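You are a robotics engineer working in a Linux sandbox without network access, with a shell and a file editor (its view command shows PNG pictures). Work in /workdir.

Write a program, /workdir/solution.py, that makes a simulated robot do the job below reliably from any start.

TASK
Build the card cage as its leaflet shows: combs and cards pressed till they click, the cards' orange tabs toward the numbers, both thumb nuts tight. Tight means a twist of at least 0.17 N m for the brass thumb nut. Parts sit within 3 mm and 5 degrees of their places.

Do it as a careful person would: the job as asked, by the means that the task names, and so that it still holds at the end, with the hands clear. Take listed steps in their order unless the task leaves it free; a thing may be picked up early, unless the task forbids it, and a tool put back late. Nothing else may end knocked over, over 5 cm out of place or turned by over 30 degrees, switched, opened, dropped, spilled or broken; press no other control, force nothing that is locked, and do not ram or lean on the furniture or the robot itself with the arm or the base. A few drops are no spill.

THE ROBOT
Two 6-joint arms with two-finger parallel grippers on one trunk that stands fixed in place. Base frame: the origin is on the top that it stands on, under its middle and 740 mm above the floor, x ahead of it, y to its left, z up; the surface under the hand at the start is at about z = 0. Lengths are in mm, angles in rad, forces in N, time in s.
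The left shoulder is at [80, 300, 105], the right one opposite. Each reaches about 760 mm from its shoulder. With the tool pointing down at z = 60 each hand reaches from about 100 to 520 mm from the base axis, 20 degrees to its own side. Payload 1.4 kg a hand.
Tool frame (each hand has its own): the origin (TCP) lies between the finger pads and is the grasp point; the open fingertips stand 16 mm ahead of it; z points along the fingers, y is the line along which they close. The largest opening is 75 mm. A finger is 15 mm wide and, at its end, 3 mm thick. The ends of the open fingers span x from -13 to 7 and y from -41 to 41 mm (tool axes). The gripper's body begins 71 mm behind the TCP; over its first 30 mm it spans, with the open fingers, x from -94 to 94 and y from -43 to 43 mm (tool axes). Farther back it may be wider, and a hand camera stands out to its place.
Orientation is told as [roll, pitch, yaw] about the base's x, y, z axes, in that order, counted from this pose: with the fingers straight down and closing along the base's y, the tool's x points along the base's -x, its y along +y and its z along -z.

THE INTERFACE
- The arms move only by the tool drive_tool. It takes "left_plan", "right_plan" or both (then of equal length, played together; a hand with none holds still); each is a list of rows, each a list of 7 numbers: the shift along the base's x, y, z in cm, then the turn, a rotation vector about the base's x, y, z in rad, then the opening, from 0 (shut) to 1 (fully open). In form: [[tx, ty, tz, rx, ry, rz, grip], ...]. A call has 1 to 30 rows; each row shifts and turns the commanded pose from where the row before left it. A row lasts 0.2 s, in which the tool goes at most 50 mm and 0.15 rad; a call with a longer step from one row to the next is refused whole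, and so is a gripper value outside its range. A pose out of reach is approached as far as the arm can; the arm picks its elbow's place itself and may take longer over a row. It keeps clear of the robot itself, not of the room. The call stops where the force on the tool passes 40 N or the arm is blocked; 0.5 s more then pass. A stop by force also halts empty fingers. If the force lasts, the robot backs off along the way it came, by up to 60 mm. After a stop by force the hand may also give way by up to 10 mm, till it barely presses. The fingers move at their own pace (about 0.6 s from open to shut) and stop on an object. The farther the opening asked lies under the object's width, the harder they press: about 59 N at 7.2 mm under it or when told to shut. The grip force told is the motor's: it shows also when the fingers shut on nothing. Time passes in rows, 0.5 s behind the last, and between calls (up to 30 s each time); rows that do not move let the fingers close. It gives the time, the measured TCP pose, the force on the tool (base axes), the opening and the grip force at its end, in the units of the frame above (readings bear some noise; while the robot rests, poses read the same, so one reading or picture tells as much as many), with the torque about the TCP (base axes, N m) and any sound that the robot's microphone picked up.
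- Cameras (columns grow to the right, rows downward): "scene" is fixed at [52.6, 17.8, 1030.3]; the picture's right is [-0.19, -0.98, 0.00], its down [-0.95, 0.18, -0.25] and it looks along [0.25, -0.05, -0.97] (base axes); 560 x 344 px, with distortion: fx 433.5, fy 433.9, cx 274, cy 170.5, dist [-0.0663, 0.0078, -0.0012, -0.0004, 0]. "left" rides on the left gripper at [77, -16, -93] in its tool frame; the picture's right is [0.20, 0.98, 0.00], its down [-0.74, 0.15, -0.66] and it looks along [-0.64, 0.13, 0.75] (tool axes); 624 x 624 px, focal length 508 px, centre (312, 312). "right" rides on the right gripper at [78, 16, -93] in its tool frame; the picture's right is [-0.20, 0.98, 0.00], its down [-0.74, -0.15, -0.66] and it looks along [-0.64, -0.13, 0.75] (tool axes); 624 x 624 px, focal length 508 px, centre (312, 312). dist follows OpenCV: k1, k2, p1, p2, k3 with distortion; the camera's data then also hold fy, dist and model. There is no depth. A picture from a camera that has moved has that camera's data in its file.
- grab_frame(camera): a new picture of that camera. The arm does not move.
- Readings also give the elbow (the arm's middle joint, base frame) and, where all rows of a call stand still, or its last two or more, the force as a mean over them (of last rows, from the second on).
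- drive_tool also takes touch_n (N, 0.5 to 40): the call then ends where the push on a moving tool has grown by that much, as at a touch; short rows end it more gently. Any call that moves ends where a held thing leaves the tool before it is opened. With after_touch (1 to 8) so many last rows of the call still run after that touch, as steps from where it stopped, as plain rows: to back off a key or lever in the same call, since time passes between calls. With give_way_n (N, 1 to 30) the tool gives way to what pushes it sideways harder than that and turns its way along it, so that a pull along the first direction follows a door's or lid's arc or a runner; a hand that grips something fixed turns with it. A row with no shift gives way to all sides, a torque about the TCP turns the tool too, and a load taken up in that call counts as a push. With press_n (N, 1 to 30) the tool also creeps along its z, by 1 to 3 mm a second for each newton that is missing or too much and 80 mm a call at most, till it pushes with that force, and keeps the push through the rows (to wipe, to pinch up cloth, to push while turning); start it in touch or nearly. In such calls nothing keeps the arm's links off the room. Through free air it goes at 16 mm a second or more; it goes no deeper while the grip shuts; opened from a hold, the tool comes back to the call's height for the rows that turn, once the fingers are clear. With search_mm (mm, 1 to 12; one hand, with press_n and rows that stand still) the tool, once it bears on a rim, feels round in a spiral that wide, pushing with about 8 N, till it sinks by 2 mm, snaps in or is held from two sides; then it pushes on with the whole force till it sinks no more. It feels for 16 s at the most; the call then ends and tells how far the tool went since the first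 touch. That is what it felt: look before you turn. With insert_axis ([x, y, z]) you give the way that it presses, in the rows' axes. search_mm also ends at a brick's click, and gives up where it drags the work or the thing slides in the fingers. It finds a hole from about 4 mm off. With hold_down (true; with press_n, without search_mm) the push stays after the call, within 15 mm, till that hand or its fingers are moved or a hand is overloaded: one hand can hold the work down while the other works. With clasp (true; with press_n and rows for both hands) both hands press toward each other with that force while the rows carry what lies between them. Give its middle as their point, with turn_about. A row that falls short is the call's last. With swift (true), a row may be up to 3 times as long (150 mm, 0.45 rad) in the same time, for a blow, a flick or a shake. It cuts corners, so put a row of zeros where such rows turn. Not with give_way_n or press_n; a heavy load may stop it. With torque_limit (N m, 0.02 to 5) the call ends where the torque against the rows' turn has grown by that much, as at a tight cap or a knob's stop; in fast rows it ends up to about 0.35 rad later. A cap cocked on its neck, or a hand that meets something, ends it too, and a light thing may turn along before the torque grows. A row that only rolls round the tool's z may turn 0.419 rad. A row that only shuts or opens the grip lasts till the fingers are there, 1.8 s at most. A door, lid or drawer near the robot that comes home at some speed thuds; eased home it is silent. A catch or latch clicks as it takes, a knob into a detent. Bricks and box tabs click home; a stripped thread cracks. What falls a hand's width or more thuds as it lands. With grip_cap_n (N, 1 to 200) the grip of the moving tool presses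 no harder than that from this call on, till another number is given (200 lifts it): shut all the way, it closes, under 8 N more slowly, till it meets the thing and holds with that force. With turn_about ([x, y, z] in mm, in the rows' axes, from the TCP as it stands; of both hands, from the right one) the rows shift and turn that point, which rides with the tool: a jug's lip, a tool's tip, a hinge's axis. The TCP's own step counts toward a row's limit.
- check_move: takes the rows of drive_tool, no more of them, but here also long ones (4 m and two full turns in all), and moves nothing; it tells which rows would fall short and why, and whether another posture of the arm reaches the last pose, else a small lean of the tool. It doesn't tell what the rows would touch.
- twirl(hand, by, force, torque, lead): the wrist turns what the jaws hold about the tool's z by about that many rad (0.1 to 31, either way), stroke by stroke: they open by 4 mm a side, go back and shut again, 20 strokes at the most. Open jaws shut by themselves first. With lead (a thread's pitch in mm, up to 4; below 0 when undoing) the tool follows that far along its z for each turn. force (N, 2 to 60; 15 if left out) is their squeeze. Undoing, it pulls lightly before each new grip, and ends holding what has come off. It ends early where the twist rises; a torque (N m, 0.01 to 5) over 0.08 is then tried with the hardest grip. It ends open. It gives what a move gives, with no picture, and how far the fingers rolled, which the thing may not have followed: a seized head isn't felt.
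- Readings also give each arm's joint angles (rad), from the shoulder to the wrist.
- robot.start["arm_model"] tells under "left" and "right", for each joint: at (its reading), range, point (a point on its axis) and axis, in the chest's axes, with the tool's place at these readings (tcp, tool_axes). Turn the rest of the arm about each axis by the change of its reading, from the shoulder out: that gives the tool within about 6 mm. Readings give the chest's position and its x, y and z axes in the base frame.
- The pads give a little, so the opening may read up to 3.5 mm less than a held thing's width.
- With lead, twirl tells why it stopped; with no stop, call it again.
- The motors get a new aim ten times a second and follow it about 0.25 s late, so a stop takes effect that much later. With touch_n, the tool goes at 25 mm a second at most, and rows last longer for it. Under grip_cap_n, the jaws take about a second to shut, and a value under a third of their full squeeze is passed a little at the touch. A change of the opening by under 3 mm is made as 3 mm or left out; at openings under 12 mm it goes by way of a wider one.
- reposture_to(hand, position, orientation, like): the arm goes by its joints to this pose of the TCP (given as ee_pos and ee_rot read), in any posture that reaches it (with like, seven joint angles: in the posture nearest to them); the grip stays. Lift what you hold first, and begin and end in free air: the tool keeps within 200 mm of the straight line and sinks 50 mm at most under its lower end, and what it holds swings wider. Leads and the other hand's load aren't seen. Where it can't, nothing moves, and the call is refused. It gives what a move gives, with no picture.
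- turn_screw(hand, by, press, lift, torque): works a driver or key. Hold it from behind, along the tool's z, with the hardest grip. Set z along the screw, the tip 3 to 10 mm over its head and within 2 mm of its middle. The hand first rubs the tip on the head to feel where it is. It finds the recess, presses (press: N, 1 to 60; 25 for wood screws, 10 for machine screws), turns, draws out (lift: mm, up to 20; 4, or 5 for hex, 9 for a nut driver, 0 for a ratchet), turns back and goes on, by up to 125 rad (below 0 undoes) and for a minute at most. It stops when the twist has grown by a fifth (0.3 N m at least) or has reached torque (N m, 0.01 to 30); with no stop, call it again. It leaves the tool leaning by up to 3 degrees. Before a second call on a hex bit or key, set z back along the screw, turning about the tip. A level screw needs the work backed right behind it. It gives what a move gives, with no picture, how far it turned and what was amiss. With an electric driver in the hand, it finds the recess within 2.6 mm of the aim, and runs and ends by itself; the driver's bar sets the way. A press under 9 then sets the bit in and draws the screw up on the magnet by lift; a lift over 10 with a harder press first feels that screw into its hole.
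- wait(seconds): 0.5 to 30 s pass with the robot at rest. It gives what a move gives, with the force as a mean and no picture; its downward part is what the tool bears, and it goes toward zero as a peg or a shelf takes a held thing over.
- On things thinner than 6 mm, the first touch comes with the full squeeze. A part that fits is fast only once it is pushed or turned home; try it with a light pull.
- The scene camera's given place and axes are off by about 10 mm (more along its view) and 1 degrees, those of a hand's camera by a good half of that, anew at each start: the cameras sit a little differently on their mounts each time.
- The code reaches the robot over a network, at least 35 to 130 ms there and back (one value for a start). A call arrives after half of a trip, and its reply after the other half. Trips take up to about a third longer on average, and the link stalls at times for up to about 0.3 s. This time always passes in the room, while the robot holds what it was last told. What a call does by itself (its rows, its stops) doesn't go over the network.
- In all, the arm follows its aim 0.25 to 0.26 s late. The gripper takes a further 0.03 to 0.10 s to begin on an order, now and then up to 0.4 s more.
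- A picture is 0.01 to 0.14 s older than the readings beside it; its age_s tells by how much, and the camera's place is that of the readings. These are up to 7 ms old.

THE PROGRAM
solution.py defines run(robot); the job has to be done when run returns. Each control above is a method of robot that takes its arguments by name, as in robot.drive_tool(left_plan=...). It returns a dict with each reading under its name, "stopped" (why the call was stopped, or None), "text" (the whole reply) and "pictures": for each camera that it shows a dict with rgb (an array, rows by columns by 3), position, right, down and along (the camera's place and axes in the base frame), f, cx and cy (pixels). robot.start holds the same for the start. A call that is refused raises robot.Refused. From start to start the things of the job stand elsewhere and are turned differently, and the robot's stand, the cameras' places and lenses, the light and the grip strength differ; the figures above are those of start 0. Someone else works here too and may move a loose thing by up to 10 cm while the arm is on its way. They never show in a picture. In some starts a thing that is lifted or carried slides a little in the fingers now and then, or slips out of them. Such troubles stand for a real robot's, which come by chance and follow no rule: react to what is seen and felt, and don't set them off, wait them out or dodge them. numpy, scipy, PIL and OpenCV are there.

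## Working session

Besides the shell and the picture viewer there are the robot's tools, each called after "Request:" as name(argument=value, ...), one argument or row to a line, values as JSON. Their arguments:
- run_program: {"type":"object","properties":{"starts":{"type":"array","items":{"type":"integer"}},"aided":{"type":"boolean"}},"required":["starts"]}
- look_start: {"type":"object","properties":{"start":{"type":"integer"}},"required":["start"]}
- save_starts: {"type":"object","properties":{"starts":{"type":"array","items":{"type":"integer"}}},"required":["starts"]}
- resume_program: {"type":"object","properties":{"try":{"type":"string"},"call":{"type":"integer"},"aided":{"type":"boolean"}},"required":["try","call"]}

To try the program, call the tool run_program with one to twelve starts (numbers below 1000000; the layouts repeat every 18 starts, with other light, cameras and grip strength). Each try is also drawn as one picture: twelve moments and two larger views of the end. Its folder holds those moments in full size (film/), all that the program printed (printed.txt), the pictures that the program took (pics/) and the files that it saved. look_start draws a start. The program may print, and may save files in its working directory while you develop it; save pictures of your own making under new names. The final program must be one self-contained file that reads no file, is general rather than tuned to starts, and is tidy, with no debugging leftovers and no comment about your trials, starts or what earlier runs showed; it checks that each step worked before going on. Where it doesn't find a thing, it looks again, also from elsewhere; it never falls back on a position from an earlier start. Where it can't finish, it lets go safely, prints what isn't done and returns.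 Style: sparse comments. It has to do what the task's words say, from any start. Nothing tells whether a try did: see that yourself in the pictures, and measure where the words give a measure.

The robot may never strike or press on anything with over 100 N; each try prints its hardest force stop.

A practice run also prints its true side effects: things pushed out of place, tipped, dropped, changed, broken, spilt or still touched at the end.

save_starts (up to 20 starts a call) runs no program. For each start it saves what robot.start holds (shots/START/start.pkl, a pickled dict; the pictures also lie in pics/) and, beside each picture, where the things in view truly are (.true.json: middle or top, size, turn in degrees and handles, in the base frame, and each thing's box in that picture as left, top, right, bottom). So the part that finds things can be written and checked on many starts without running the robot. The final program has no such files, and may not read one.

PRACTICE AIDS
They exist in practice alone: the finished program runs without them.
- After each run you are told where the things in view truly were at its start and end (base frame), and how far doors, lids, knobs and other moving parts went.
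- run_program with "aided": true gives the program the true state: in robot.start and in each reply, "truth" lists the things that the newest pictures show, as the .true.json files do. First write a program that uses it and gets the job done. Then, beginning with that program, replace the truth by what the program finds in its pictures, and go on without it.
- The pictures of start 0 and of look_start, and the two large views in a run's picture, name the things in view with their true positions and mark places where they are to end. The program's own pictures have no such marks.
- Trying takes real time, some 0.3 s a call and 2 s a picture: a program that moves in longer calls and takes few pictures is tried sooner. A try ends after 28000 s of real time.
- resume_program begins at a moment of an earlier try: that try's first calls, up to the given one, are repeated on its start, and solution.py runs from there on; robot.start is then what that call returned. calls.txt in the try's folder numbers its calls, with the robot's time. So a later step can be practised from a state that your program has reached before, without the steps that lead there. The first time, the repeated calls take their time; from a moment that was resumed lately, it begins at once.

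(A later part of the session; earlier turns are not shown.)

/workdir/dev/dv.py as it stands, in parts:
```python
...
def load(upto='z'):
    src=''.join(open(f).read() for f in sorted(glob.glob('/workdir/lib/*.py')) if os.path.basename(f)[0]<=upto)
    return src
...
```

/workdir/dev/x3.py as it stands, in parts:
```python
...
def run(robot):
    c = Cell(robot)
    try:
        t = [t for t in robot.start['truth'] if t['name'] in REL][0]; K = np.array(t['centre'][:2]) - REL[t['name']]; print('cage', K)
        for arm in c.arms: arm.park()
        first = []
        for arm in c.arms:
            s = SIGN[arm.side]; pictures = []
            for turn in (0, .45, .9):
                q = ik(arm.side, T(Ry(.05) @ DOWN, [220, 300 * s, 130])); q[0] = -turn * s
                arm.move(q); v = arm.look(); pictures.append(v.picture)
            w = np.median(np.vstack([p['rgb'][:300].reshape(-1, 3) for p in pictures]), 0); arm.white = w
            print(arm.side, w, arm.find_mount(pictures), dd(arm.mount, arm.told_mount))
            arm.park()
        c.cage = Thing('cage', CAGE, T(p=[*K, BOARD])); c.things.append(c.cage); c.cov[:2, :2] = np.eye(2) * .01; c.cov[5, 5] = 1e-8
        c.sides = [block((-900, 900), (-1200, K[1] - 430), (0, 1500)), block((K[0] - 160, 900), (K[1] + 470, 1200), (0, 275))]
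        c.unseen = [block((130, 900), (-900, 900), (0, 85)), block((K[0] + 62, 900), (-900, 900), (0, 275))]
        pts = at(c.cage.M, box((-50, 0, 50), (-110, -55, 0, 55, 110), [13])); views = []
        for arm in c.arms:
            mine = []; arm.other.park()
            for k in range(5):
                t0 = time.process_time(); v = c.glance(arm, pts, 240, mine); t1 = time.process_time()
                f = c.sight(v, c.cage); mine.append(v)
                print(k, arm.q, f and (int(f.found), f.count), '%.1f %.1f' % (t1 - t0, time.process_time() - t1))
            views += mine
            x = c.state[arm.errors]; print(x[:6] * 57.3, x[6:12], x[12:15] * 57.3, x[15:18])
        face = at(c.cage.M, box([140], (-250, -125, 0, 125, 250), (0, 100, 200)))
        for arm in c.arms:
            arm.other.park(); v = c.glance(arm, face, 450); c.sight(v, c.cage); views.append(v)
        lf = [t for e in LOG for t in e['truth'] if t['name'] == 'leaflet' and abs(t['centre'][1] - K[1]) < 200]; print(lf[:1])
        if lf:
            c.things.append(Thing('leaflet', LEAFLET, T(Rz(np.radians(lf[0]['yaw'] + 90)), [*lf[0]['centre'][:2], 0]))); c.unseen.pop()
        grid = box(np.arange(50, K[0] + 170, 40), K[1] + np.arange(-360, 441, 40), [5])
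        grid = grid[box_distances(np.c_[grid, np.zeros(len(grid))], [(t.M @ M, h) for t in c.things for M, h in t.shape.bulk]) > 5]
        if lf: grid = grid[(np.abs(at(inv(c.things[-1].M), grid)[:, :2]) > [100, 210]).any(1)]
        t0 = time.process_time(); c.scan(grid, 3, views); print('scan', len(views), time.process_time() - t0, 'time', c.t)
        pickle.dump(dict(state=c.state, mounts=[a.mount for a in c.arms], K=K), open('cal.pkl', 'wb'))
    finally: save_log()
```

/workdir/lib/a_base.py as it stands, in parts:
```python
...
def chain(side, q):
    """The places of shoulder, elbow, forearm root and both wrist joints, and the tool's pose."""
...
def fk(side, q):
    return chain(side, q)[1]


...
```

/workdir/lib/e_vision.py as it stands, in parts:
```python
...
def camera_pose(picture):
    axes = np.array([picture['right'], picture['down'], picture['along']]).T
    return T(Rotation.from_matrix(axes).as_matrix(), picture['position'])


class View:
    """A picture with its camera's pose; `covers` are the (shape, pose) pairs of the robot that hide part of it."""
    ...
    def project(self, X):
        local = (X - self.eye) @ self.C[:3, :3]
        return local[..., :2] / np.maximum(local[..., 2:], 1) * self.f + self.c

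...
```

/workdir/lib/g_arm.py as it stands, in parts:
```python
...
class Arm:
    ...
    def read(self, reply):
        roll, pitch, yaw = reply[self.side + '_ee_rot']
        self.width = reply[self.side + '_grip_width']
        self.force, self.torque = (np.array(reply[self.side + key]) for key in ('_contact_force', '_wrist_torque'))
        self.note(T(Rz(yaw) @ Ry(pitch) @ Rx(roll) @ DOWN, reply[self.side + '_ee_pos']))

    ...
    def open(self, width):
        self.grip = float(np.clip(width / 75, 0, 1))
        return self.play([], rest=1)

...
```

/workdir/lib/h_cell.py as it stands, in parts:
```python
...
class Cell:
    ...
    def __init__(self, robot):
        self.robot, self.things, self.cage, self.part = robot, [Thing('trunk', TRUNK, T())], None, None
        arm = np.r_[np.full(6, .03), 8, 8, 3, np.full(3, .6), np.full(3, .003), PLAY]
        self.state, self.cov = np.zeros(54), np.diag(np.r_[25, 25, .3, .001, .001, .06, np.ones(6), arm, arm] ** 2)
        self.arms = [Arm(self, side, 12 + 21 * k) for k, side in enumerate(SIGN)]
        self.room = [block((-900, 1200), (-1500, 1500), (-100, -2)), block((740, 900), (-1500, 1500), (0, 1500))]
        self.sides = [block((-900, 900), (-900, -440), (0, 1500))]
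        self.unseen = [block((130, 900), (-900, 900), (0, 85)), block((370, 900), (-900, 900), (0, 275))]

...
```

Request:
run_program(
  starts=[19,26],
  aided=true,
)

```text
start 19: the program crashed; ended at 87 s after 44 calls; force stops 0; side effects: none; picture: runs/022_start19/film.png
truly, at the start (base frame, mm): spacer pillar middle [303.0, -220.0, 38.0], turned -90.0 degrees; spacer pillar middle [303.0, -275.0, 38.0], turned -90.0 degrees; locking bar middle [188.0, -48.0, 8.0], turned -90.0 degrees; guide comb middle [322.0, -83.0, 6.0], turned 81.0 degrees; guide comb middle [241.0, -15.0, 18.0], turned -92.0 degrees; power card middle [418.0, -341.0, 37.0], turned -90.0 degrees; processor card middle [418.0, 129.0, 37.0], turned -90.0 degrees; memory card middle [418.0, 219.0, 37.0], turned -90.0 degrees; memory card middle [418.0, -251.0, 37.0], turned -90.0 degrees; video card middle [288.0, 139.0, 37.0], turned -90.0 degrees; sound card middle [418.0, 174.0, 37.0], turned -90.0 degrees; port card middle [418.0, -296.0, 37.0], turned -90.0 degrees; brass thumb nut middle [294.0, -333.0, 7.0], turned 126.0 degrees; brass thumb nut middle [204.0, -340.0, 7.0], turned 138.0 degrees; scrap tray middle [398.0, 365.0, 11.0], turned -90.0 degrees; steel thumb nut middle [374.0, 524.0, 76.0], turned -90.0 degrees
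truly, at the end (base frame, mm): spacer pillar middle [303.0, -220.0, 38.0], turned -90.0 degrees; spacer pillar middle [303.0, -275.0, 38.0], turned -90.0 degrees; locking bar middle [188.0, -48.0, 8.0], turned -90.0 degrees; guide comb middle [322.0, -83.0, 6.0], turned 81.0 degrees; guide comb middle [241.0, -15.0, 18.0], turned -92.0 degrees; power card middle [418.0, -341.0, 37.0], turned -90.0 degrees; processor card middle [418.0, 129.0, 37.0], turned -90.0 degrees; memory card middle [418.0, 219.0, 37.0], turned -90.0 degrees; memory card middle [418.0, -251.0, 37.0], turned -90.0 degrees; video card middle [288.0, 139.0, 37.0], turned -90.0 degrees; sound card middle [418.0, 174.0, 37.0], turned -90.0 degrees; port card middle [418.0, -296.0, 37.0], turned -90.0 degrees; brass thumb nut middle [294.0, -333.0, 7.0], turned 126.0 degrees; brass thumb nut middle [204.0, -340.0, 7.0], turned 138.0 degrees; steel thumb nut middle [374.0, 524.0, 76.0], turned -90.0 degrees; cooling fan middle [374.0, 580.0, 62.0], turned -90.0 degrees
cage [418. -60.]
left [145. 141. 135.] True [-0.14  2.16 -1.75  0.31 -0.3   0.37]
right [141. 136. 132.] True [ 5.04 -5.94  2.92  0.14  0.47 -0.16]
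0 [-0.65  0.37 -0.39  1.27 -0.23 -0.08] (475, 486) 0.2 0.3
1 [-1.16  0.48 -0.43  1.29  0.5  -0.96] (460, 482) 0.2 0.0
2 [-0.74  0.34 -0.36  1.2  -0.11 -1.43] (408, 436) 0.2 0.0
3 [-1.05  0.52 -0.61  1.42  0.44  1.59] (381, 411) 0.3 0.0
4 [-0.5  -0.11  0.04  1.08 -0.2   1.92] (424, 445) 0.3 0.0
[ 0.58  0.76 -0.52  0.18 -0.65  3.85] [-3.99 -0.5   0.08  0.15 -0.23 -0.1 ] [-0.08 -0.24  0.08] [-0.78 -0.41  0.  ]
0 [0.49 0.18 0.03 0.99 0.15 0.29] (454, 480) 0.2 0.3
1 [ 0.76  0.52 -0.48  1.38 -0.29  0.92] (424, 447) 0.2 0.1
2 [ 0.77 -0.3   0.46  0.87 -0.25 -1.91] (405, 408) 0.3 0.1
3 [ 0.22 -0.09  0.23  1.06  0.45 -1.09] (317, 362) 0.2 0.0
4 [ 0.02 -0.07  0.38  0.97  0.75 -0.13] (441, 461) 0.2 0.0
[-0.38  0.14 -0.06 -0.04  0.46  0.09] [-1.71 -0.24  0.03 -0.44  0.43  0.06] [ 0.04 -0.06 -0.08] [0.08 0.09 1.  ]
[{'name': 'leaflet', 'centre': [619.0, -167.0, 133.0], 'size': [420.0, 193.0, 265.0], 'yaw': -91.0, 'tilt': 0, 'foot_top_z': [0.0, 265.0]}]
   [44] right drive_tool ['the right forearm leant on something, up to 38 N', 'stopped in row 8 (right hand): the arm was blocked; the commanded pose is now the measured one']
real time 62 cpu 5
Traceback (most recent call last):
  File "solution.py", line 1006, in run
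    t0 = time.process_time(); c.scan(grid, 3, views); print('scan', len(views), time.process_time() - t0, 'time', c.t)
                              ~~~~~~^^^^^^^^^^^^^^^^
  File "solution.py", line 861, in scan
    view = self.glance(arm, points[group], 280, [v for v in views if self.shown(v.C, points[group], []).mean() > .5])
  File "solution.py", line 847, in glance
    arm.move(q)
    ~~~~~~~~^^^
  File "solution.py", line 708, in move
    raise Trouble('stopped on the way: %s' % reply['stopped'])
<run_path>.Trouble: stopped on the way: stopped in row 8 (right hand): the arm was blocked; the commanded pose is now the measured one

start 26: the program crashed; ended at 155 s after 71 calls; force stops 0; side effects: none; picture: runs/022_start26/film.png
truly, at the start (base frame, mm): spacer pillar middle [303.0, -420.0, 38.0], turned -90.0 degrees; spacer pillar middle [303.0, -475.0, 38.0], turned -90.0 degrees; locking bar middle [214.0, -250.0, 13.0], turned -90.0 degrees; guide comb middle [121.0, -495.0, 6.0], turned -27.0 degrees; guide comb middle [295.0, -221.0, 18.0], turned -80.0 degrees; power card middle [418.0, -541.0, 37.0], turned -90.0 degrees; processor card middle [418.0, -71.0, 37.0], turned -90.0 degrees; memory card middle [418.0, 19.0, 37.0], turned -90.0 degrees; memory card middle [418.0, -451.0, 37.0], turned -90.0 degrees; video card middle [288.0, -61.0, 37.0], turned -90.0 degrees; sound card middle [418.0, -26.0, 37.0], turned -90.0 degrees; port card middle [418.0, -496.0, 37.0], turned -90.0 degrees; brass thumb nut middle [139.0, -194.0, 7.0], turned -84.0 degrees; brass thumb nut middle [268.0, -375.0, 7.0], turned -102.0 degrees; steel thumb nut middle [374.0, 324.0, 76.0], turned -90.0 degrees; cooling fan middle [374.0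, 380.0, 62.0], turned -90.0 degrees
truly, at the end (base frame, mm): spacer pillar middle [303.0, -420.0, 38.0], turned -90.0 degrees; spacer pillar middle [303.0, -475.0, 38.0], turned -90.0 degrees; locking bar middle [214.0, -250.0, 13.0], turned -90.0 degrees; guide comb middle [121.0, -495.0, 6.0], turned -27.0 degrees; guide comb middle [295.0, -221.0, 18.0], turned -80.0 degrees; power card middle [418.0, -541.0, 37.0], turned -90.0 degrees; processor card middle [418.0, -71.0, 37.0], turned -90.0 degrees; memory card middle [418.0, 19.0, 37.0], turned -90.0 degrees; memory card middle [418.0, -451.0, 37.0], turned -90.0 degrees; video card middle [288.0, -61.0, 37.0], turned -90.0 degrees; sound card middle [418.0, -26.0, 37.0], turned -90.0 degrees; port card middle [418.0, -496.0, 37.0], turned -90.0 degrees; brass thumb nut middle [139.0, -194.0, 7.0], turned -84.0 degrees; brass thumb nut middle [268.0, -375.0, 7.0], turned -102.0 degrees; steel thumb nut middle [374.0, 324.0, 76.0], turned -90.0 degrees; heat sink middle [374.0, 380.0, 47.0], turned -90.0 degrees
cage [ 418. -260.]
left [130. 130. 128.] True [ 1.68 -0.91 -2.18 -0.03  0.32 -0.  ]
right [115. 106. 104.] True [-4.65  0.23  7.06  0.02  0.14 -0.04]
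0 [-1.09  0.74 -0.83  1.1   0.2   1.97] (397, 439) 0.3 0.3
1 [-0.97  0.57 -0.48  0.85 -0.1  -0.37] (362, 463) 0.3 0.1
2 [-1.09  0.56 -0.84  1.24 -0.   -1.27] (438, 483) 0.2 0.0
3 [-0.93  0.66 -0.68  1.02 -0.14  0.38] (332, 374) 0.2 0.0
4 [-1.22  0.53 -0.3   0.69  0.44  1.47] (408, 421) 0.3 0.0
[-0.46 -0.3   0.81  0.21  1.35  0.69] [ 0.64 -0.99 -1.47 -0.85 -0.74  0.08] [-0.04 -0.12  0.16] [ 0.53  0.13 -1.31]
0 [ 0.06 -0.04  0.23  1.09  0.1  -0.52] (412, 443) 0.2 0.3
1 [ 0.28  0.01  0.18  1.11 -0.19  0.41] (420, 442) 0.2 0.0
2 [ 0.12  0.04  0.12  1.19 -0.05  1.46] (337, 338) 0.3 0.0
3 [-0.54  0.07  0.11  1.45  0.62 -1.22] (438, 468) 0.3 0.0
4 [ 0.16  0.    0.18  1.17 -0.   -1.64] (316, 338) 0.2 0.0
[-0.26  0.31 -0.21  0.74  0.11  0.97] [ 2.12 -0.07  0.68 -0.23 -0.29 -0.04] [ 0.04 -0.21  0.05] [-0.17  0.55 -0.27]
[{'name': 'leaflet', 'centre': [599.0, -215.0, 133.0], 'size': [420.0, 193.0, 265.0], 'yaw': -88.0, 'tilt': 0, 'foot_top_z': [0.0, 265.0]}]
   [69] right drive_tool ['the right forearm leant on something, up to 7 N']
   [71] right drive_tool ['the right forearm leant on something, up to 17 N', 'stopped in row 2 (right hand): the arm was blocked; the commanded pose is now the measured one']
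real time 108 cpu 10
Traceback (most recent call last):
  File "solution.py", line 1006, in run
    t0 = time.process_time(); c.scan(grid, 3, views); print('scan', len(views), time.process_time() - t0, 'time', c.t)
                              ~~~~~~^^^^^^^^^^^^^^^^
  File "solution.py", line 861, in scan
    view = self.glance(arm, points[group], 280, [v for v in views if self.shown(v.C, points[group], []).mean() > .5])
  File "solution.py", line 847, in glance
    arm.move(q)
    ~~~~~~~~^^^
  File "solution.py", line 708, in move
    raise Trouble('stopped on the way: %s' % reply['stopped'])
<run_path>.Trouble: stopped on the way: stopped in row 2 (right hand): the arm was blocked; the commanded pose is now the measured one
```

```bash
cd /workdir; ls runs | tail -3; cat runs/022*/printed.txt | cut -c1-200
```

```text
021_start0
022_start19
022_start26
cage [418. -60.]
left [145. 141. 135.] True [-0.14  2.16 -1.75  0.31 -0.3   0.37]
right [141. 136. 132.] True [ 5.04 -5.94  2.92  0.14  0.47 -0.16]
0 [-0.65  0.37 -0.39  1.27 -0.23 -0.08] (475, 486) 0.2 0.3
1 [-1.16  0.48 -0.43  1.29  0.5  -0.96] (460, 482) 0.2 0.0
2 [-0.74  0.34 -0.36  1.2  -0.11 -1.43] (408, 436) 0.2 0.0
3 [-1.05  0.52 -0.61  1.42  0.44  1.59] (381, 411) 0.3 0.0
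4 [-0.5  -0.11  0.04  1.08 -0.2   1.92] (424, 445) 0.3 0.0
[ 0.58  0.76 -0.52  0.18 -0.65  3.85] [-3.99 -0.5   0.08  0.15 -0.23 -0.1 ] [-0.08 -0.24  0.08] [-0.78 -0.41  0.  ]
0 [0.49 0.18 0.03 0.99 0.15 0.29] (454, 480) 0.2 0.3
1 [ 0.76  0.52 -0.48  1.38 -0.29  0.92] (424, 447) 0.2 0.1
2 [ 0.77 -0.3   0.46  0.87 -0.25 -1.91] (405, 408) 0.3 0.1
3 [ 0.22 -0.09  0.23  1.06  0.45 -1.09] (317, 362) 0.2 0.0
4 [ 0.02 -0.07  0.38  0.97  0.75 -0.13] (441, 461) 0.2 0.0
[-0.38  0.14 -0.06 -0.04  0.46  0.09] [-1.71 -0.24  0.03 -0.44  0.43  0.06] [ 0.04 -0.06 -0.08] [0.08 0.09 1.  ]
[{'name': 'leaflet', 'centre': [619.0, -167.0, 133.0], 'size': [420.0, 193.0, 265.0], 'yaw': -91.0, 'tilt': 0, 'foot_top_z': [0.0, 265.0]}]
   [44] right drive_tool ['the right forearm leant on something, up to 38 N', 'stopped in row 8 (right hand): the arm was blocked; the commanded pose is now the measured one']
real time 62 cpu 5
Traceback (most recent call last):
  File "solution.py", line 1006, in run
    t0 = time.process_time(); c.scan(grid, 3, views); print('scan', len(views), time.process_time() - t0, 'time', c.t)
                              ~~~~~~^^^^^^^^^^^^^^^^
  File "solution.py", line 861, in scan
    view = self.glance(arm, points[group], 280, [v for v in views if self.shown(v.C, points[group], []).mean() > .5])
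  File "solution.py", line 847, in glance
    arm.move(q)
    ~~~~~~~~^^^
  File "solution.py", line 708, in move
    raise Trouble('stopped on the way: %s' % reply['stopped'])
<run_path>.Trouble: stopped on the way: stopped in row 8 (right hand): the arm was blocked; the commanded pose is now the measured one
cage [ 418. -260.]
left [130. 130. 128.] True [ 1.68 -0.91 -2.18 -0.03  0.32 -0.  ]
right [115. 106. 104.] True [-4.65  0.23  7.06  0.02  0.14 -0.04]
0 [-1.09  0.74 -0.83  1.1   0.2   1.97] (397, 439) 0.3 0.3
1 [-0.97  0.57 -0.48  0.85 -0.1  -0.37] (362, 463) 0.3 0.1
2 [-1.09  0.56 -0.84  1.24 -0.   -1.27] (438, 483) 0.2 0.0
3 [-0.93  0.66 -0.68  1.02 -0.14  0.38] (332, 374) 0.2 0.0
4 [-1.22  0.53 -0.3   0.69  0.44  1.47] (408, 421) 0.3 0.0
[-0.46 -0.3   0.81  0.21  1.35  0.69] [ 0.64 -0.99 -1.47 -0.85 -0.74  0.08] [-0.04 -0.12  0.16] [ 0.53  0.13 -1.31]
0 [ 0.06 -0.04  0.23  1.09  0.1  -0.52] (412, 443) 0.2 0.3
1 [ 0.28  0.01  0.18  1.11 -0.19  0.41] (420, 442) 0.2 0.0
2 [ 0.12  0.04  0.12  1.19 -0.05  1.46] (337, 338) 0.3 0.0
3 [-0.54  0.07  0.11  1.45  0.62 -1.22] (438, 468) 0.3 0.0
4 [ 0.16  0.    0.18  1.17 -0.   -1.64] (316, 338) 0.2 0.0
[-0.26  0.31 -0.21  0.74  0.11  0.97] [ 2.12 -0.07  0.68 -0.23 -0.29 -0.04] [ 0.04 -0.21  0.05] [-0.17  0.55 -0.27]
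[{'name': 'leaflet', 'centre': [599.0, -215.0, 133.0], 'size': [420.0, 193.0, 265.0], 'yaw': -88.0, 'tilt': 0, 'foot_top_z': [0.0, 265.0]}]
   [69] right drive_tool ['the right forearm leant on something, up to 7 N']
   [71] right drive_tool ['the right forearm leant on something, up to 17 N', 'stopped in row 2 (right hand): the arm was blocked; the commanded pose is now the measured one']
real time 108 cpu 10
Traceback (most recent call last):
  File "solution.py", line 1006, in run
    t0 = time.process_time(); c.scan(grid, 3, views); print('scan', len(views), time.process_time() - t0, 'time', c.t)
                              ~~~~~~^^^^^^^^^^^^^^^^
  File "solution.py", line 861, in scan
    view = self.glance(arm, points[group], 280, [v for v in views if self.shown(v.C, points[group], []).mean() > .5])
  File "solution.py", line 847, in glance
    arm.move(q)
    ~~~~~~~~^^^
  File "solution.py", line 708, in move
    raise Trouble('stopped on the way: %s' % reply['stopped'])
<run_path>.Trouble: stopped on the way: stopped in row 2 (right hand): the arm was blocked; the commanded pose is now the measured one
```

```bash
cd /workdir; ls runs/022_start19/film runs/022_start26/film; python3 - <<'E'
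exec(open('/workdir/dev/dv.py').read())
for r in ('022_start19','022_start26'):
    L=pickle.load(open(f'runs/{r}/log.pkl','rb'))
    for e in L[-4:]: print(e['n'],e['side'],e['q'],chain(e['side'],e['q'])[0][1:].round().tolist(), fk(e['side'],e['q'])[:3,3])
ims=[cv2.imread(sorted(glob.glob(f'runs/{r}/film/*'))[k]) for r in ('022_start19','022_start26') for k in (-3,)]
print([i.shape for i in ims])
cv2.imwrite('tmp/a.png',np.hstack([cv2.imread(f'runs/{r}/film.png')[600:,:640] for r in ('022_start19','022_start26')]))
E
tail -3 runs/022_start19/calls.txt
```

```text
runs/022_start19/film:
00_0s.png
01_6s.png
02_21s.png
03_28s.png
04_35s.png
05_41s.png
06_55s.png
07_61s.png
08_67s.png
09_73s.png
10_84s.png
11_87s.png

runs/022_start26/film:
00_0s.png
01_16s.png
02_21s.png
03_40s.png
04_54s.png
05_71s.png
06_80s.png
07_98s.png
08_114s.png
09_133s.png
10_142s.png
11_155s.png
35 right [ 0.22 -0.09  0.23  1.06  0.45 -1.09] [[57.0, -301.0, 368.0], [104.0, -290.0, 422.0], [302.0, -245.0, 392.0], [328.0, -239.0, 323.0]] [ 359.24 -194.35  160.23]
37 right [ 0.02 -0.07  0.38  0.97  0.75 -0.13] [[61.0, -300.0, 368.0], [117.0, -299.0, 414.0], [312.0, -294.0, 353.0], [334.0, -293.0, 282.0]] [ 326.87 -184.84  148.78]
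40 left [-0.02  0.21 -0.36  1.37 -0.91 -0.37] [[136.0, 298.0, 363.0], [167.0, 298.0, 428.0], [369.0, 293.0, 459.0], [395.0, 292.0, 390.0]] [384.58 151.48 291.29]
43 right [ 0.82  0.03 -0.52  1.48 -0.28  0.87] [[79.0, -279.0, 369.0], [84.0, -274.0, 441.0], [207.0, -141.0, 536.0], [235.0, -111.0, 474.0]] [292.02 -70.11 317.39]
64 right [-0.62  0.27 -0.09  0.99  0.03 -1.23] [[134.0, -353.0, 359.0], [174.0, -382.0, 411.0], [338.0, -499.0, 375.0], [362.0, -516.0, 307.0]] [ 383.26 -575.83  146.78]
66 right [ 0.57  0.31 -0.24  1.27  0.08 -2.  ] [[144.0, -246.0, 357.0], [181.0, -223.0, 414.0], [353.0, -113.0, 400.0], [367.0, -103.0, 328.0]] [429.99 -95.41 168.2 ]
68 right [ 1.38 -0.21  0.27  1.46  0.06 -1.21] [[53.0, -335.0, 363.0], [62.0, -292.0, 421.0], [101.0, -91.0, 410.0], [102.0, -87.0, 336.0]] [130.5  -98.67 166.51]
70 right [-0.92  0.16 -0.11  1.49  0.05 -1.54] [[98.0, -350.0, 366.0], [124.0, -384.0, 423.0], [248.0, -547.0, 411.0], [250.0, -549.0, 337.0]] [ 223.27 -573.1   169.23]
[(400, 640, 3), (400, 640, 3)]
42 84.3 s drive_tool
43 84.3 s grab_frame
44 86.7 s drive_tool
```

View /workdir/tmp/a.png

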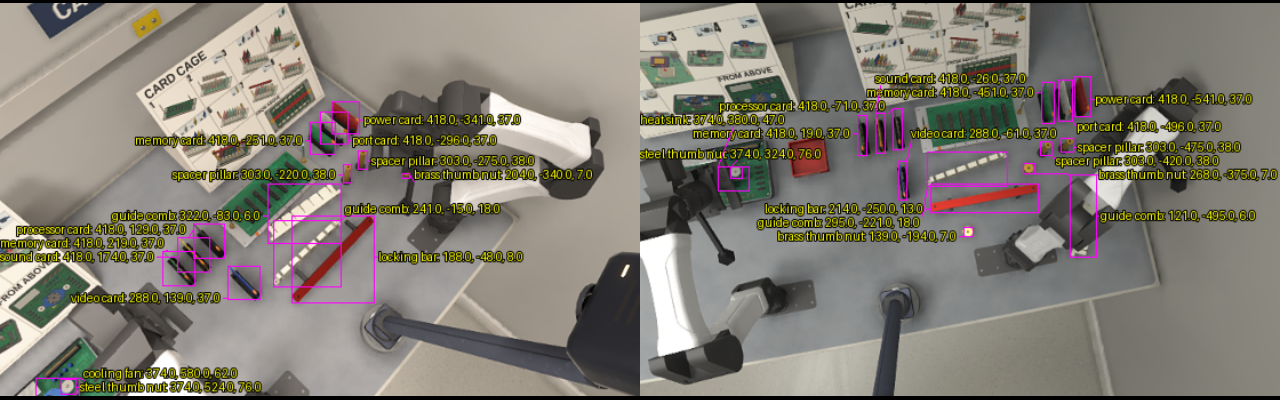

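```bash
cd /workdir; python3 - <<'E'
import glob,pickle
exec(''.join(open(f).read() for f in sorted(glob.glob('/workdir/old/lib1/*.py'))))
KY={0:-110,5:-110,10:-160,8:-260,9:-260,11:-260,14:-260}
ims=[]
for s in range(18):
    p=pickle.load(open(f'/workdir/shots/{s}/start.pkl','rb'))['pictures']['scene']; v=View(p,camera_pose(p),[1,1,1]); ky=KY.get(s,-60)
    xs=np.arange(820,-220,-2.5); ys=np.arange(ky-100,ky-620,-2.5)
    G=np.stack(np.broadcast_arrays(xs[:,None],ys[None],0.),-1)
    U=v.project(G).astype(np.float32); im=cv2.remap(p['rgb'][:,:,::-1].copy(),U[...,0],U[...,1],cv2.INTER_LINEAR)
    im=np.clip((im.astype(float)-im[im>0].mean())*2+130,0,255).astype(np.uint8)
    for d in (345,445): k=int((d-100)/2.5); im[::6,k]=(0,0,255)
    cv2.putText(im,str(s),(4,20),0,.7,(0,255,255),2); ims.append(im)
cv2.imwrite('tmp/a.png',np.vstack([np.hstack(ims[k:k+9]) for k in (0,9)]))
E
```

```text
(no output)
```

View /workdir/tmp/a.png

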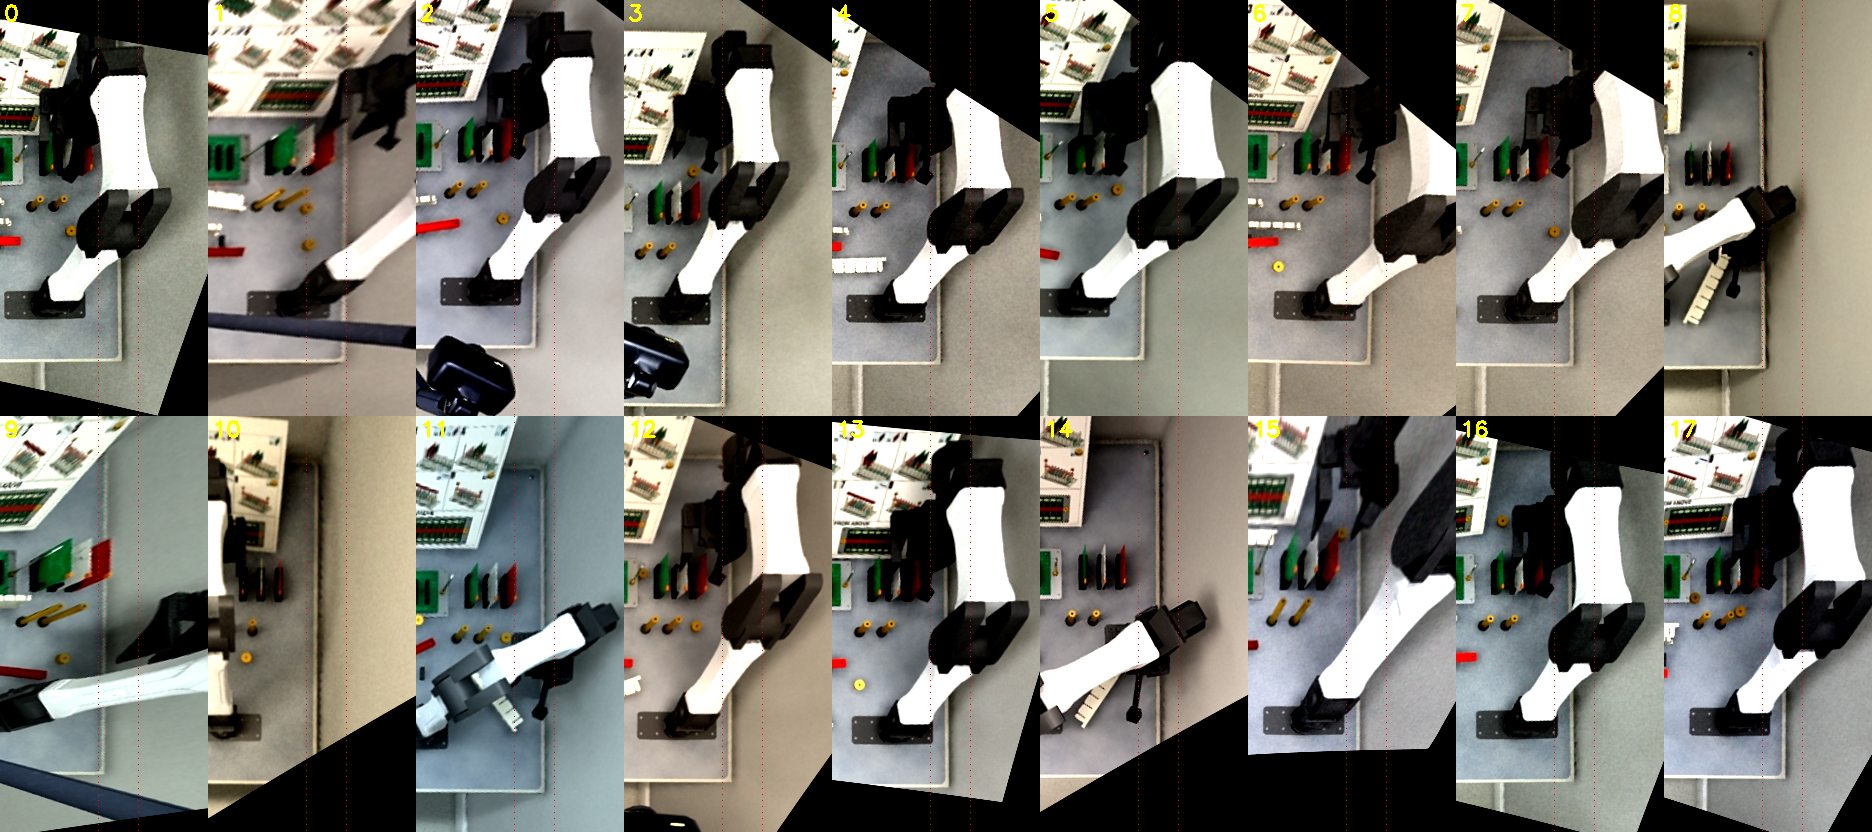

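```bash
cd /workdir; sed -i 's/(-900, -440), (0, 1500)/(-900, -420), (0, 1500)/' lib/h_cell.py; sed -i 's/K\[1\] - 430/K[1] - 360/; s/np.arange(-360, 441, 40)/np.arange(-340, 441, 40)/' dev/x3.py; ./mk dev/log.py dev/x3.py
```

```text
(no output)
```

Request:
run_program(
  starts=[19,26,21,29],
  aided=true,
)

```text
start 19: the program ran to its end; ended at 187 s after 87 calls; force stops 0; side effects: none; picture: runs/023_start19/film.png
truly, at the start (base frame, mm): spacer pillar middle [303.0, -220.0, 38.0], turned -90.0 degrees; spacer pillar middle [303.0, -275.0, 38.0], turned -90.0 degrees; locking bar middle [188.0, -48.0, 8.0], turned -90.0 degrees; guide comb middle [322.0, -83.0, 6.0], turned 81.0 degrees; guide comb middle [241.0, -15.0, 18.0], turned -92.0 degrees; power card middle [418.0, -341.0, 37.0], turned -90.0 degrees; processor card middle [418.0, 129.0, 37.0], turned -90.0 degrees; memory card middle [418.0, 219.0, 37.0], turned -90.0 degrees; memory card middle [418.0, -251.0, 37.0], turned -90.0 degrees; video card middle [288.0, 139.0, 37.0], turned -90.0 degrees; sound card middle [418.0, 174.0, 37.0], turned -90.0 degrees; port card middle [418.0, -296.0, 37.0], turned -90.0 degrees; brass thumb nut middle [294.0, -333.0, 7.0], turned 126.0 degrees; brass thumb nut middle [204.0, -340.0, 7.0], turned 138.0 degrees; scrap tray middle [398.0, 365.0, 11.0], turned -90.0 degrees; steel thumb nut middle [374.0, 524.0, 76.0], turned -90.0 degrees
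truly, at the end (base frame, mm): spacer pillar middle [303.0, -220.0, 38.0], turned -90.0 degrees; spacer pillar middle [303.0, -275.0, 38.0], turned -90.0 degrees; locking bar middle [188.0, -48.0, 8.0], turned -90.0 degrees; guide comb middle [322.0, -83.0, 6.0], turned 81.0 degrees; guide comb middle [241.0, -15.0, 18.0], turned -92.0 degrees; power card middle [418.0, -341.0, 37.0], turned -90.0 degrees; processor card middle [418.0, 129.0, 37.0], turned -90.0 degrees; memory card middle [418.0, 219.0, 37.0], turned -90.0 degrees; memory card middle [418.0, -251.0, 37.0], turned -90.0 degrees; video card middle [288.0, 139.0, 37.0], turned -90.0 degrees; sound card middle [418.0, 174.0, 37.0], turned -90.0 degrees; port card middle [418.0, -296.0, 37.0], turned -90.0 degrees; brass thumb nut middle [294.0, -333.0, 7.0], turned 126.0 degrees; brass thumb nut middle [204.0, -340.0, 7.0], turned 138.0 degrees; scrap tray middle [398.0, 365.0, 11.0], turned -90.0 degrees; steel thumb nut middle [374.0, 524.0, 76.0], turned -90.0 degrees
cage [418. -60.]
left [145. 141. 135.] True [-0.12  2.19 -1.74  0.32 -0.31  0.37]
right [141. 136. 132.] True [ 5.07 -5.99  2.93  0.12  0.46 -0.17]
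0 [-0.65  0.37 -0.4   1.27 -0.22 -0.08] (477, 486) 0.2 0.3
1 [-1.16  0.47 -0.42  1.28  0.5  -0.96] (456, 482) 0.2 0.0
2 [-0.73  0.35 -0.37  1.2  -0.11 -1.43] (411, 437) 0.2 0.0
3 [-1.05  0.53 -0.62  1.43  0.43  1.59] (382, 411) 0.3 0.0
4 [-0.5  -0.11  0.04  1.08 -0.19  1.92] (425, 444) 0.3 0.0
[ 0.55  0.62 -0.37  0.17 -0.64  3.84] [-3.64 -0.86 -0.06  0.16 -0.25 -0.06] [-0.09 -0.22  0.08] [-0.76 -0.4   0.1 ]
0 [0.49 0.18 0.05 0.97 0.16 0.3 ] (448, 479) 0.2 0.3
1 [ 0.76  0.52 -0.49  1.39 -0.29  0.93] (424, 449) 0.2 0.1
2 [ 0.77 -0.31  0.47  0.85 -0.25 -1.92] (405, 408) 0.3 0.1
3 [ 0.23 -0.09  0.24  1.05  0.45 -1.08] (320, 361) 0.2 0.0
4 [ 0.89 -0.27  0.45  0.83 -0.32  0.94] (470, 481) 0.3 0.0
[-0.47  0.11  0.17 -0.19  0.42 -0.06] [-2.23  0.83  0.34 -0.28  0.14 -0.17] [ 0.07 -0.14 -0.03] [-0.44 -0.26 -0.72]
[{'name': 'leaflet', 'centre': [619.0, -167.0, 133.0], 'size': [420.0, 193.0, 265.0], 'yaw': -91.0, 'tilt': 0, 'foot_top_z': [0.0, 265.0]}]
scan 32 6.891163689 time 187.4
real time 113 cpu 12

start 26: the program ran to its end; ended at 209 s after 91 calls; force stops 0; side effects: none; picture: runs/023_start26/film.png
truly, at the start (base frame, mm): spacer pillar middle [303.0, -420.0, 38.0], turned -90.0 degrees; spacer pillar middle [303.0, -475.0, 38.0], turned -90.0 degrees; locking bar middle [214.0, -250.0, 13.0], turned -90.0 degrees; guide comb middle [121.0, -495.0, 6.0], turned -27.0 degrees; guide comb middle [295.0, -221.0, 18.0], turned -80.0 degrees; power card middle [418.0, -541.0, 37.0], turned -90.0 degrees; processor card middle [418.0, -71.0, 37.0], turned -90.0 degrees; memory card middle [418.0, 19.0, 37.0], turned -90.0 degrees; memory card middle [418.0, -451.0, 37.0], turned -90.0 degrees; video card middle [288.0, -61.0, 37.0],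 turned -90.0 degrees; sound card middle [418.0, -26.0, 37.0], turned -90.0 degrees; port card middle [418.0, -496.0, 37.0], turned -90.0 degrees; brass thumb nut middle [139.0, -194.0, 7.0], turned -84.0 degrees; brass thumb nut middle [268.0, -375.0, 7.0], turned -102.0 degrees; steel thumb nut middle [374.0, 324.0, 76.0], turned -90.0 degrees; cooling fan middle [374.0, 380.0, 62.0], turned -90.0 degrees
truly, at the end (base frame, mm): spacer pillar middle [303.0, -420.0, 38.0], turned -90.0 degrees; spacer pillar middle [303.0, -475.0, 38.0], turned -90.0 degrees; locking bar middle [214.0, -250.0, 13.0], turned -90.0 degrees; guide comb middle [121.0, -495.0, 6.0], turned -27.0 degrees; guide comb middle [295.0, -221.0, 18.0], turned -80.0 degrees; power card middle [418.0, -541.0, 37.0], turned -90.0 degrees; processor card middle [418.0, -71.0, 37.0], turned -90.0 degrees; memory card middle [418.0, 19.0, 37.0], turned -90.0 degrees; memory card middle [418.0, -451.0, 37.0], turned -90.0 degrees; video card middle [288.0, -61.0, 37.0], turned -90.0 degrees; sound card middle [418.0, -26.0, 37.0], turned -90.0 degrees; port card middle [418.0, -496.0, 37.0], turned -90.0 degrees; brass thumb nut middle [139.0, -194.0, 7.0], turned -84.0 degrees; scrap tray middle [398.0, 165.0, 11.0], turned -90.0 degrees; steel thumb nut middle [374.0, 324.0, 76.0], turned -90.0 degrees; leaflet middle [599.0, -215.0, 133.0], turned -88.0 degrees
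cage [ 418. -260.]
left [130. 129. 128.] True [ 1.71 -0.87 -2.17 -0.01  0.31  0.01]
right [115. 106. 104.] True [-4.62  0.18  7.06  0.01  0.12 -0.05]
0 [-1.09  0.74 -0.82  1.09  0.21  1.98] (404, 436) 0.3 0.2
1 [-0.97  0.56 -0.47  0.84 -0.1  -0.37] (362, 462) 0.2 0.1
2 [-1.09  0.56 -0.83  1.23 -0.01 -1.27] (438, 483) 0.2 0.0
3 [-0.93  0.66 -0.69  1.03 -0.15  0.38] (321, 367) 0.2 0.0
4 [-1.22  0.52 -0.3   0.69  0.43  1.47] (407, 419) 0.3 0.0
[-0.49 -0.33  0.91  0.14  1.4   0.7 ] [ 0.44 -1.09 -1.57 -0.87 -0.64  0.08] [-0.09 -0.15  0.14] [ 0.67  0.13 -1.36]
0 [ 0.06 -0.04  0.23  1.09  0.1  -0.51] (412, 440) 0.2 0.2
1 [ 0.28  0.01  0.18  1.1  -0.19  0.41] (421, 446) 0.2 0.0
2 [ 0.11  0.04  0.12  1.18 -0.05  1.46] (336, 337) 0.3 0.0
3 [-0.54  0.07  0.11  1.45  0.62 -1.22] (435, 469) 0.3 0.0
4 [ 0.16  0.    0.17  1.17 -0.01 -1.64] (320, 338) 0.3 0.0
[-0.22  0.2  -0.12  0.76  0.1   1.01] [ 2.57 -0.25  0.59 -0.23 -0.32 -0.02] [ 0.03 -0.2   0.06] [-0.14  0.33 -0.32]
[{'name': 'leaflet', 'centre': [599.0, -215.0, 133.0], 'size': [420.0, 193.0, 265.0], 'yaw': -88.0, 'tilt': 0, 'foot_top_z': [0.0, 265.0]}]
scan 33 8.171769128000001 time 208.8
real time 125 cpu 14

start 21: the program ran to its end; ended at 158 s after 79 calls; force stops 0; side effects: none; picture: runs/023_start21/film.png
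truly, at the start (base frame, mm): spacer pillar middle [203.0, -220.0, 38.0], turned -90.0 degrees; spacer pillar middle [203.0, -275.0, 38.0], turned -90.0 degrees; locking bar middle [96.0, -16.0, 12.0], turned -79.0 degrees; guide comb middle [395.0, 163.0, 6.0], turned 93.0 degrees; guide comb middle [155.0, -57.0, 18.0], turned -90.0 degrees; power card middle [318.0, -341.0, 37.0], turned -90.0 degrees; processor card middle [318.0, 129.0, 37.0], turned -90.0 degrees; memory card middle [318.0, 219.0, 37.0], turned -90.0 degrees; memory card middle [318.0, -251.0, 37.0], turned -90.0 degrees; video card middle [188.0, 139.0, 37.0], turned -90.0 degrees; sound card middle [318.0, 174.0, 37.0], turned -90.0 degrees; port card middle [318.0, -296.0, 37.0], turned -90.0 degrees; brass thumb nut middle [411.0, -350.0, 7.0], turned -140.0 degrees; scrap tray middle [298.0, 365.0, 11.0], turned -90.0 degrees; steel thumb nut middle [274.0, 524.0, 76.0], turned -90.0 degrees; leaflet middle [527.0, -60.0, 133.0], turned -90.0 degrees
truly, at the end (base frame, mm): spacer pillar middle [203.0, -220.0, 38.0], turned -90.0 degrees; spacer pillar middle [203.0, -275.0, 38.0], turned -90.0 degrees; locking bar middle [96.0, -16.0, 12.0], turned -79.0 degrees; guide comb middle [395.0, 163.0, 6.0], turned 93.0 degrees; guide comb middle [155.0, -57.0, 18.0], turned -90.0 degrees; power card middle [318.0, -341.0, 37.0], turned -90.0 degrees; processor card middle [318.0, 129.0, 37.0], turned -90.0 degrees; memory card middle [318.0, 219.0, 37.0], turned -90.0 degrees; memory card middle [318.0, -251.0, 37.0], turned -90.0 degrees; video card middle [188.0, 139.0, 37.0], turned -90.0 degrees; sound card middle [318.0, 174.0, 37.0], turned -90.0 degrees; port card middle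 [318.0, -296.0, 37.0], turned -90.0 degrees; brass thumb nut middle [411.0, -350.0, 7.0], turned -140.0 degrees; brass thumb nut middle [153.0, -396.0, 7.0], turned 12.0 degrees; leaflet middle [527.0, -60.0, 133.0], turned -90.0 degrees; scrap tray middle [298.0, 365.0, 11.0], turned -90.0 degrees
cage [318. -60.]
left [116. 121. 123.] True [ 0.09 -1.97 10.24  0.3   0.07  0.36]
right [93. 87. 80.] True [ 1.46 -5.15 -5.25  0.21  0.29 -0.25]
0 [-0.83  0.05 -0.03  1.19 -0.17 -0.25] (464, 495) 0.3 0.3
1 [-1.22  0.11 -0.09  1.21  0.34  1.87] (338, 420) 0.3 0.1
2 [-1.11  0.5  -0.48  1.37  0.27 -0.9 ] (368, 483) 0.3 0.1
3 [-1.35 -0.03  0.17  1.06  0.43 -0.71] (444, 480) 0.3 0.0
4 [-0.79 -0.24  0.37  0.88 -0.22  0.51] (324, 365) 0.3 0.0
[0.1  0.37 0.59 1.03 1.11 1.22] [ 1.93 -0.5   1.26 -0.4  -0.59 -0.25] [-0.01 -0.13  0.13] [-0.38 -0.11  0.48]
0 [ 0.64  0.08 -0.13  1.46  0.16  0.46] (397, 481) 0.3 0.2
1 [ 0.29 -0.26  0.36  1.19  0.54  0.18] (399, 494) 0.3 0.0
2 [ 1.11  0.02 -0.02  1.36 -0.27  0.93] (448, 482) 0.3 0.0
3 [ 0.37 -0.52  0.57  1.05  0.4  -0.86] (285, 363) 0.3 0.0
4 [ 1.06 -0.06  0.05  1.37 -0.31 -1.54] (229, 399) 0.5 0.0
[-0.55  0.18  0.71  2.23  0.25 -3.55] [ 9.77  1.63  0.48 -0.16  0.08  0.1 ] [ 0.08 -0.15 -0.05] [-0.13 -0.21 -0.23]
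[{'name': 'leaflet', 'centre': [527.0, -60.0, 133.0], 'size': [420.0, 193.0, 265.0], 'yaw': -90.0, 'tilt': 0, 'foot_top_z': [0.0, 265.0]}]
scan 29 5.742142899000001 time 157.7
real time 100 cpu 12

start 29: the program ran to its end; ended at 233 s after 97 calls; force stops 0; side effects: none; picture: runs/023_start29/film.png
truly, at the start (base frame, mm): spacer pillar middle [303.0, -420.0, 38.0], turned -90.0 degrees; spacer pillar middle [303.0, -475.0, 38.0], turned -90.0 degrees; locking bar middle [235.0, -244.0, 10.0], turned -63.0 degrees; guide comb middle [501.0, -186.0, 6.0], turned 91.0 degrees; guide comb middle [162.0, -511.0, 6.0], turned 36.0 degrees; power card middle [418.0, -541.0, 37.0], turned -90.0 degrees; processor card middle [418.0, -71.0, 37.0], turned -90.0 degrees; memory card middle [418.0, 19.0, 37.0], turned -90.0 degrees; memory card middle [418.0, -451.0, 37.0], turned -90.0 degrees; video card middle [288.0, -61.0, 37.0], turned -90.0 degrees; sound card middle [418.0, -26.0, 37.0], turned -90.0 degrees; port card middle [418.0, -496.0, 37.0], turned -90.0 degrees; brass thumb nut middle [302.0, -540.0, 7.0], turned -19.0 degrees; brass thumb nut middle [347.0, -322.0, 7.0], turned -134.0 degrees; steel thumb nut middle [374.0, 324.0, 76.0], turned -90.0 degrees; cooling fan middle [374.0, 380.0, 62.0], turned -90.0 degrees
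truly, at the end (base frame, mm): spacer pillar middle [303.0, -420.0, 38.0], turned -90.0 degrees; spacer pillar middle [303.0, -475.0, 38.0], turned -90.0 degrees; locking bar middle [235.0, -244.0, 10.0], turned -63.0 degrees; guide comb middle [501.0, -186.0, 6.0], turned 91.0 degrees; guide comb middle [162.0, -511.0, 6.0], turned 36.0 degrees; power card middle [418.0, -541.0, 37.0], turned -90.0 degrees; processor card middle [418.0, -71.0, 37.0], turned -90.0 degrees; memory card middle [418.0, 19.0, 37.0], turned -90.0 degrees; memory card middle [418.0, -451.0, 37.0], turned -90.0 degrees; video card middle [288.0, -61.0, 37.0], turned -90.0 degrees; port card middle [418.0, -496.0, 37.0], turned -90.0 degrees; brass thumb nut middle [302.0, -540.0, 7.0], turned -19.0 degrees; brass thumb nut middle [347.0, -322.0, 7.0], turned -134.0 degrees; steel thumb nut middle [374.0, 324.0, 76.0], turned -90.0 degrees; scrap tray middle [398.0, 165.0, 11.0], turned -90.0 degrees; leaflet middle [627.0, -260.0, 133.0], turned -90.0 degrees
cage [ 418. -260.]
left [144. 140. 137.] True [-6.23  3.72 13.52 -0.63 -0.36  0.73]
right [126. 128. 127.] True [ 4.09  2.07 -3.92  0.23 -0.16 -0.19]
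0 [-0.99  0.49 -0.39  0.85 -0.08 -0.39] (341, 459) 0.3 0.2
1 [-1.17  0.55 -0.9   1.23  0.08 -1.21] (432, 483) 0.2 0.0
2 [-1.27  0.46 -0.23  0.62  0.53  1.53] (219, 421) 0.2 0.0
3 [-0.97  0.42 -0.65  1.14  0.09  1.68] (413, 444) 0.2 0.0
4 [-1.33  0.13  0.01  0.59  0.33 -1.21] (425, 480) 0.3 0.0
[ 1.35  0.76  0.12  3.85 -2.97 -5.1 ] [ 5.53  6.23 -1.49 -1.13  0.79 -0.08] [-0.18 -0.09 -0.16] [-1.19  0.49 -0.13]
0 [ 0.2  -0.17  0.17  1.25 -0.05 -0.01] (445, 483) 0.2 0.3
1 [-0.51  0.14  0.06  1.46  0.64 -1.2 ] (363, 459) 0.3 0.1
2 [ 0.18  0.07  0.16  1.19  0.01 -1.63] (306, 335) 0.3 0.0
3 [ 0.56 -0.27  0.41  1.12 -0.42  0.63] (418, 480) 0.3 0.0
4 [ 0.16 -0.49  0.56  0.95 -0.02  1.93] (375, 433) 0.3 0.0
[-0.11 -0.15 -0.28 -2.18 -1.43  1.65] [-11.15   3.19   0.05  -0.55  -0.11  -0.16] [ 0.04 -0.13  0.02] [-0.19  0.14 -0.44]
[{'name': 'leaflet', 'centre': [627.0, -260.0, 133.0], 'size': [420.0, 193.0, 265.0], 'yaw': -90.0, 'tilt': 0, 'foot_top_z': [0.0, 265.0]}]
scan 37 10.137218687 time 232.6
real time 140 cpu 16
```

```bash
cd /workdir; cat >> dev/log.py <<'E'
_print, _out = print, open('dev.txt', 'w')
def print(*a, **k): _print(*a, **k, file=_out, flush=True)
E
./mk dev/log.py dev/x3.py
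```

```text
(no output)
```

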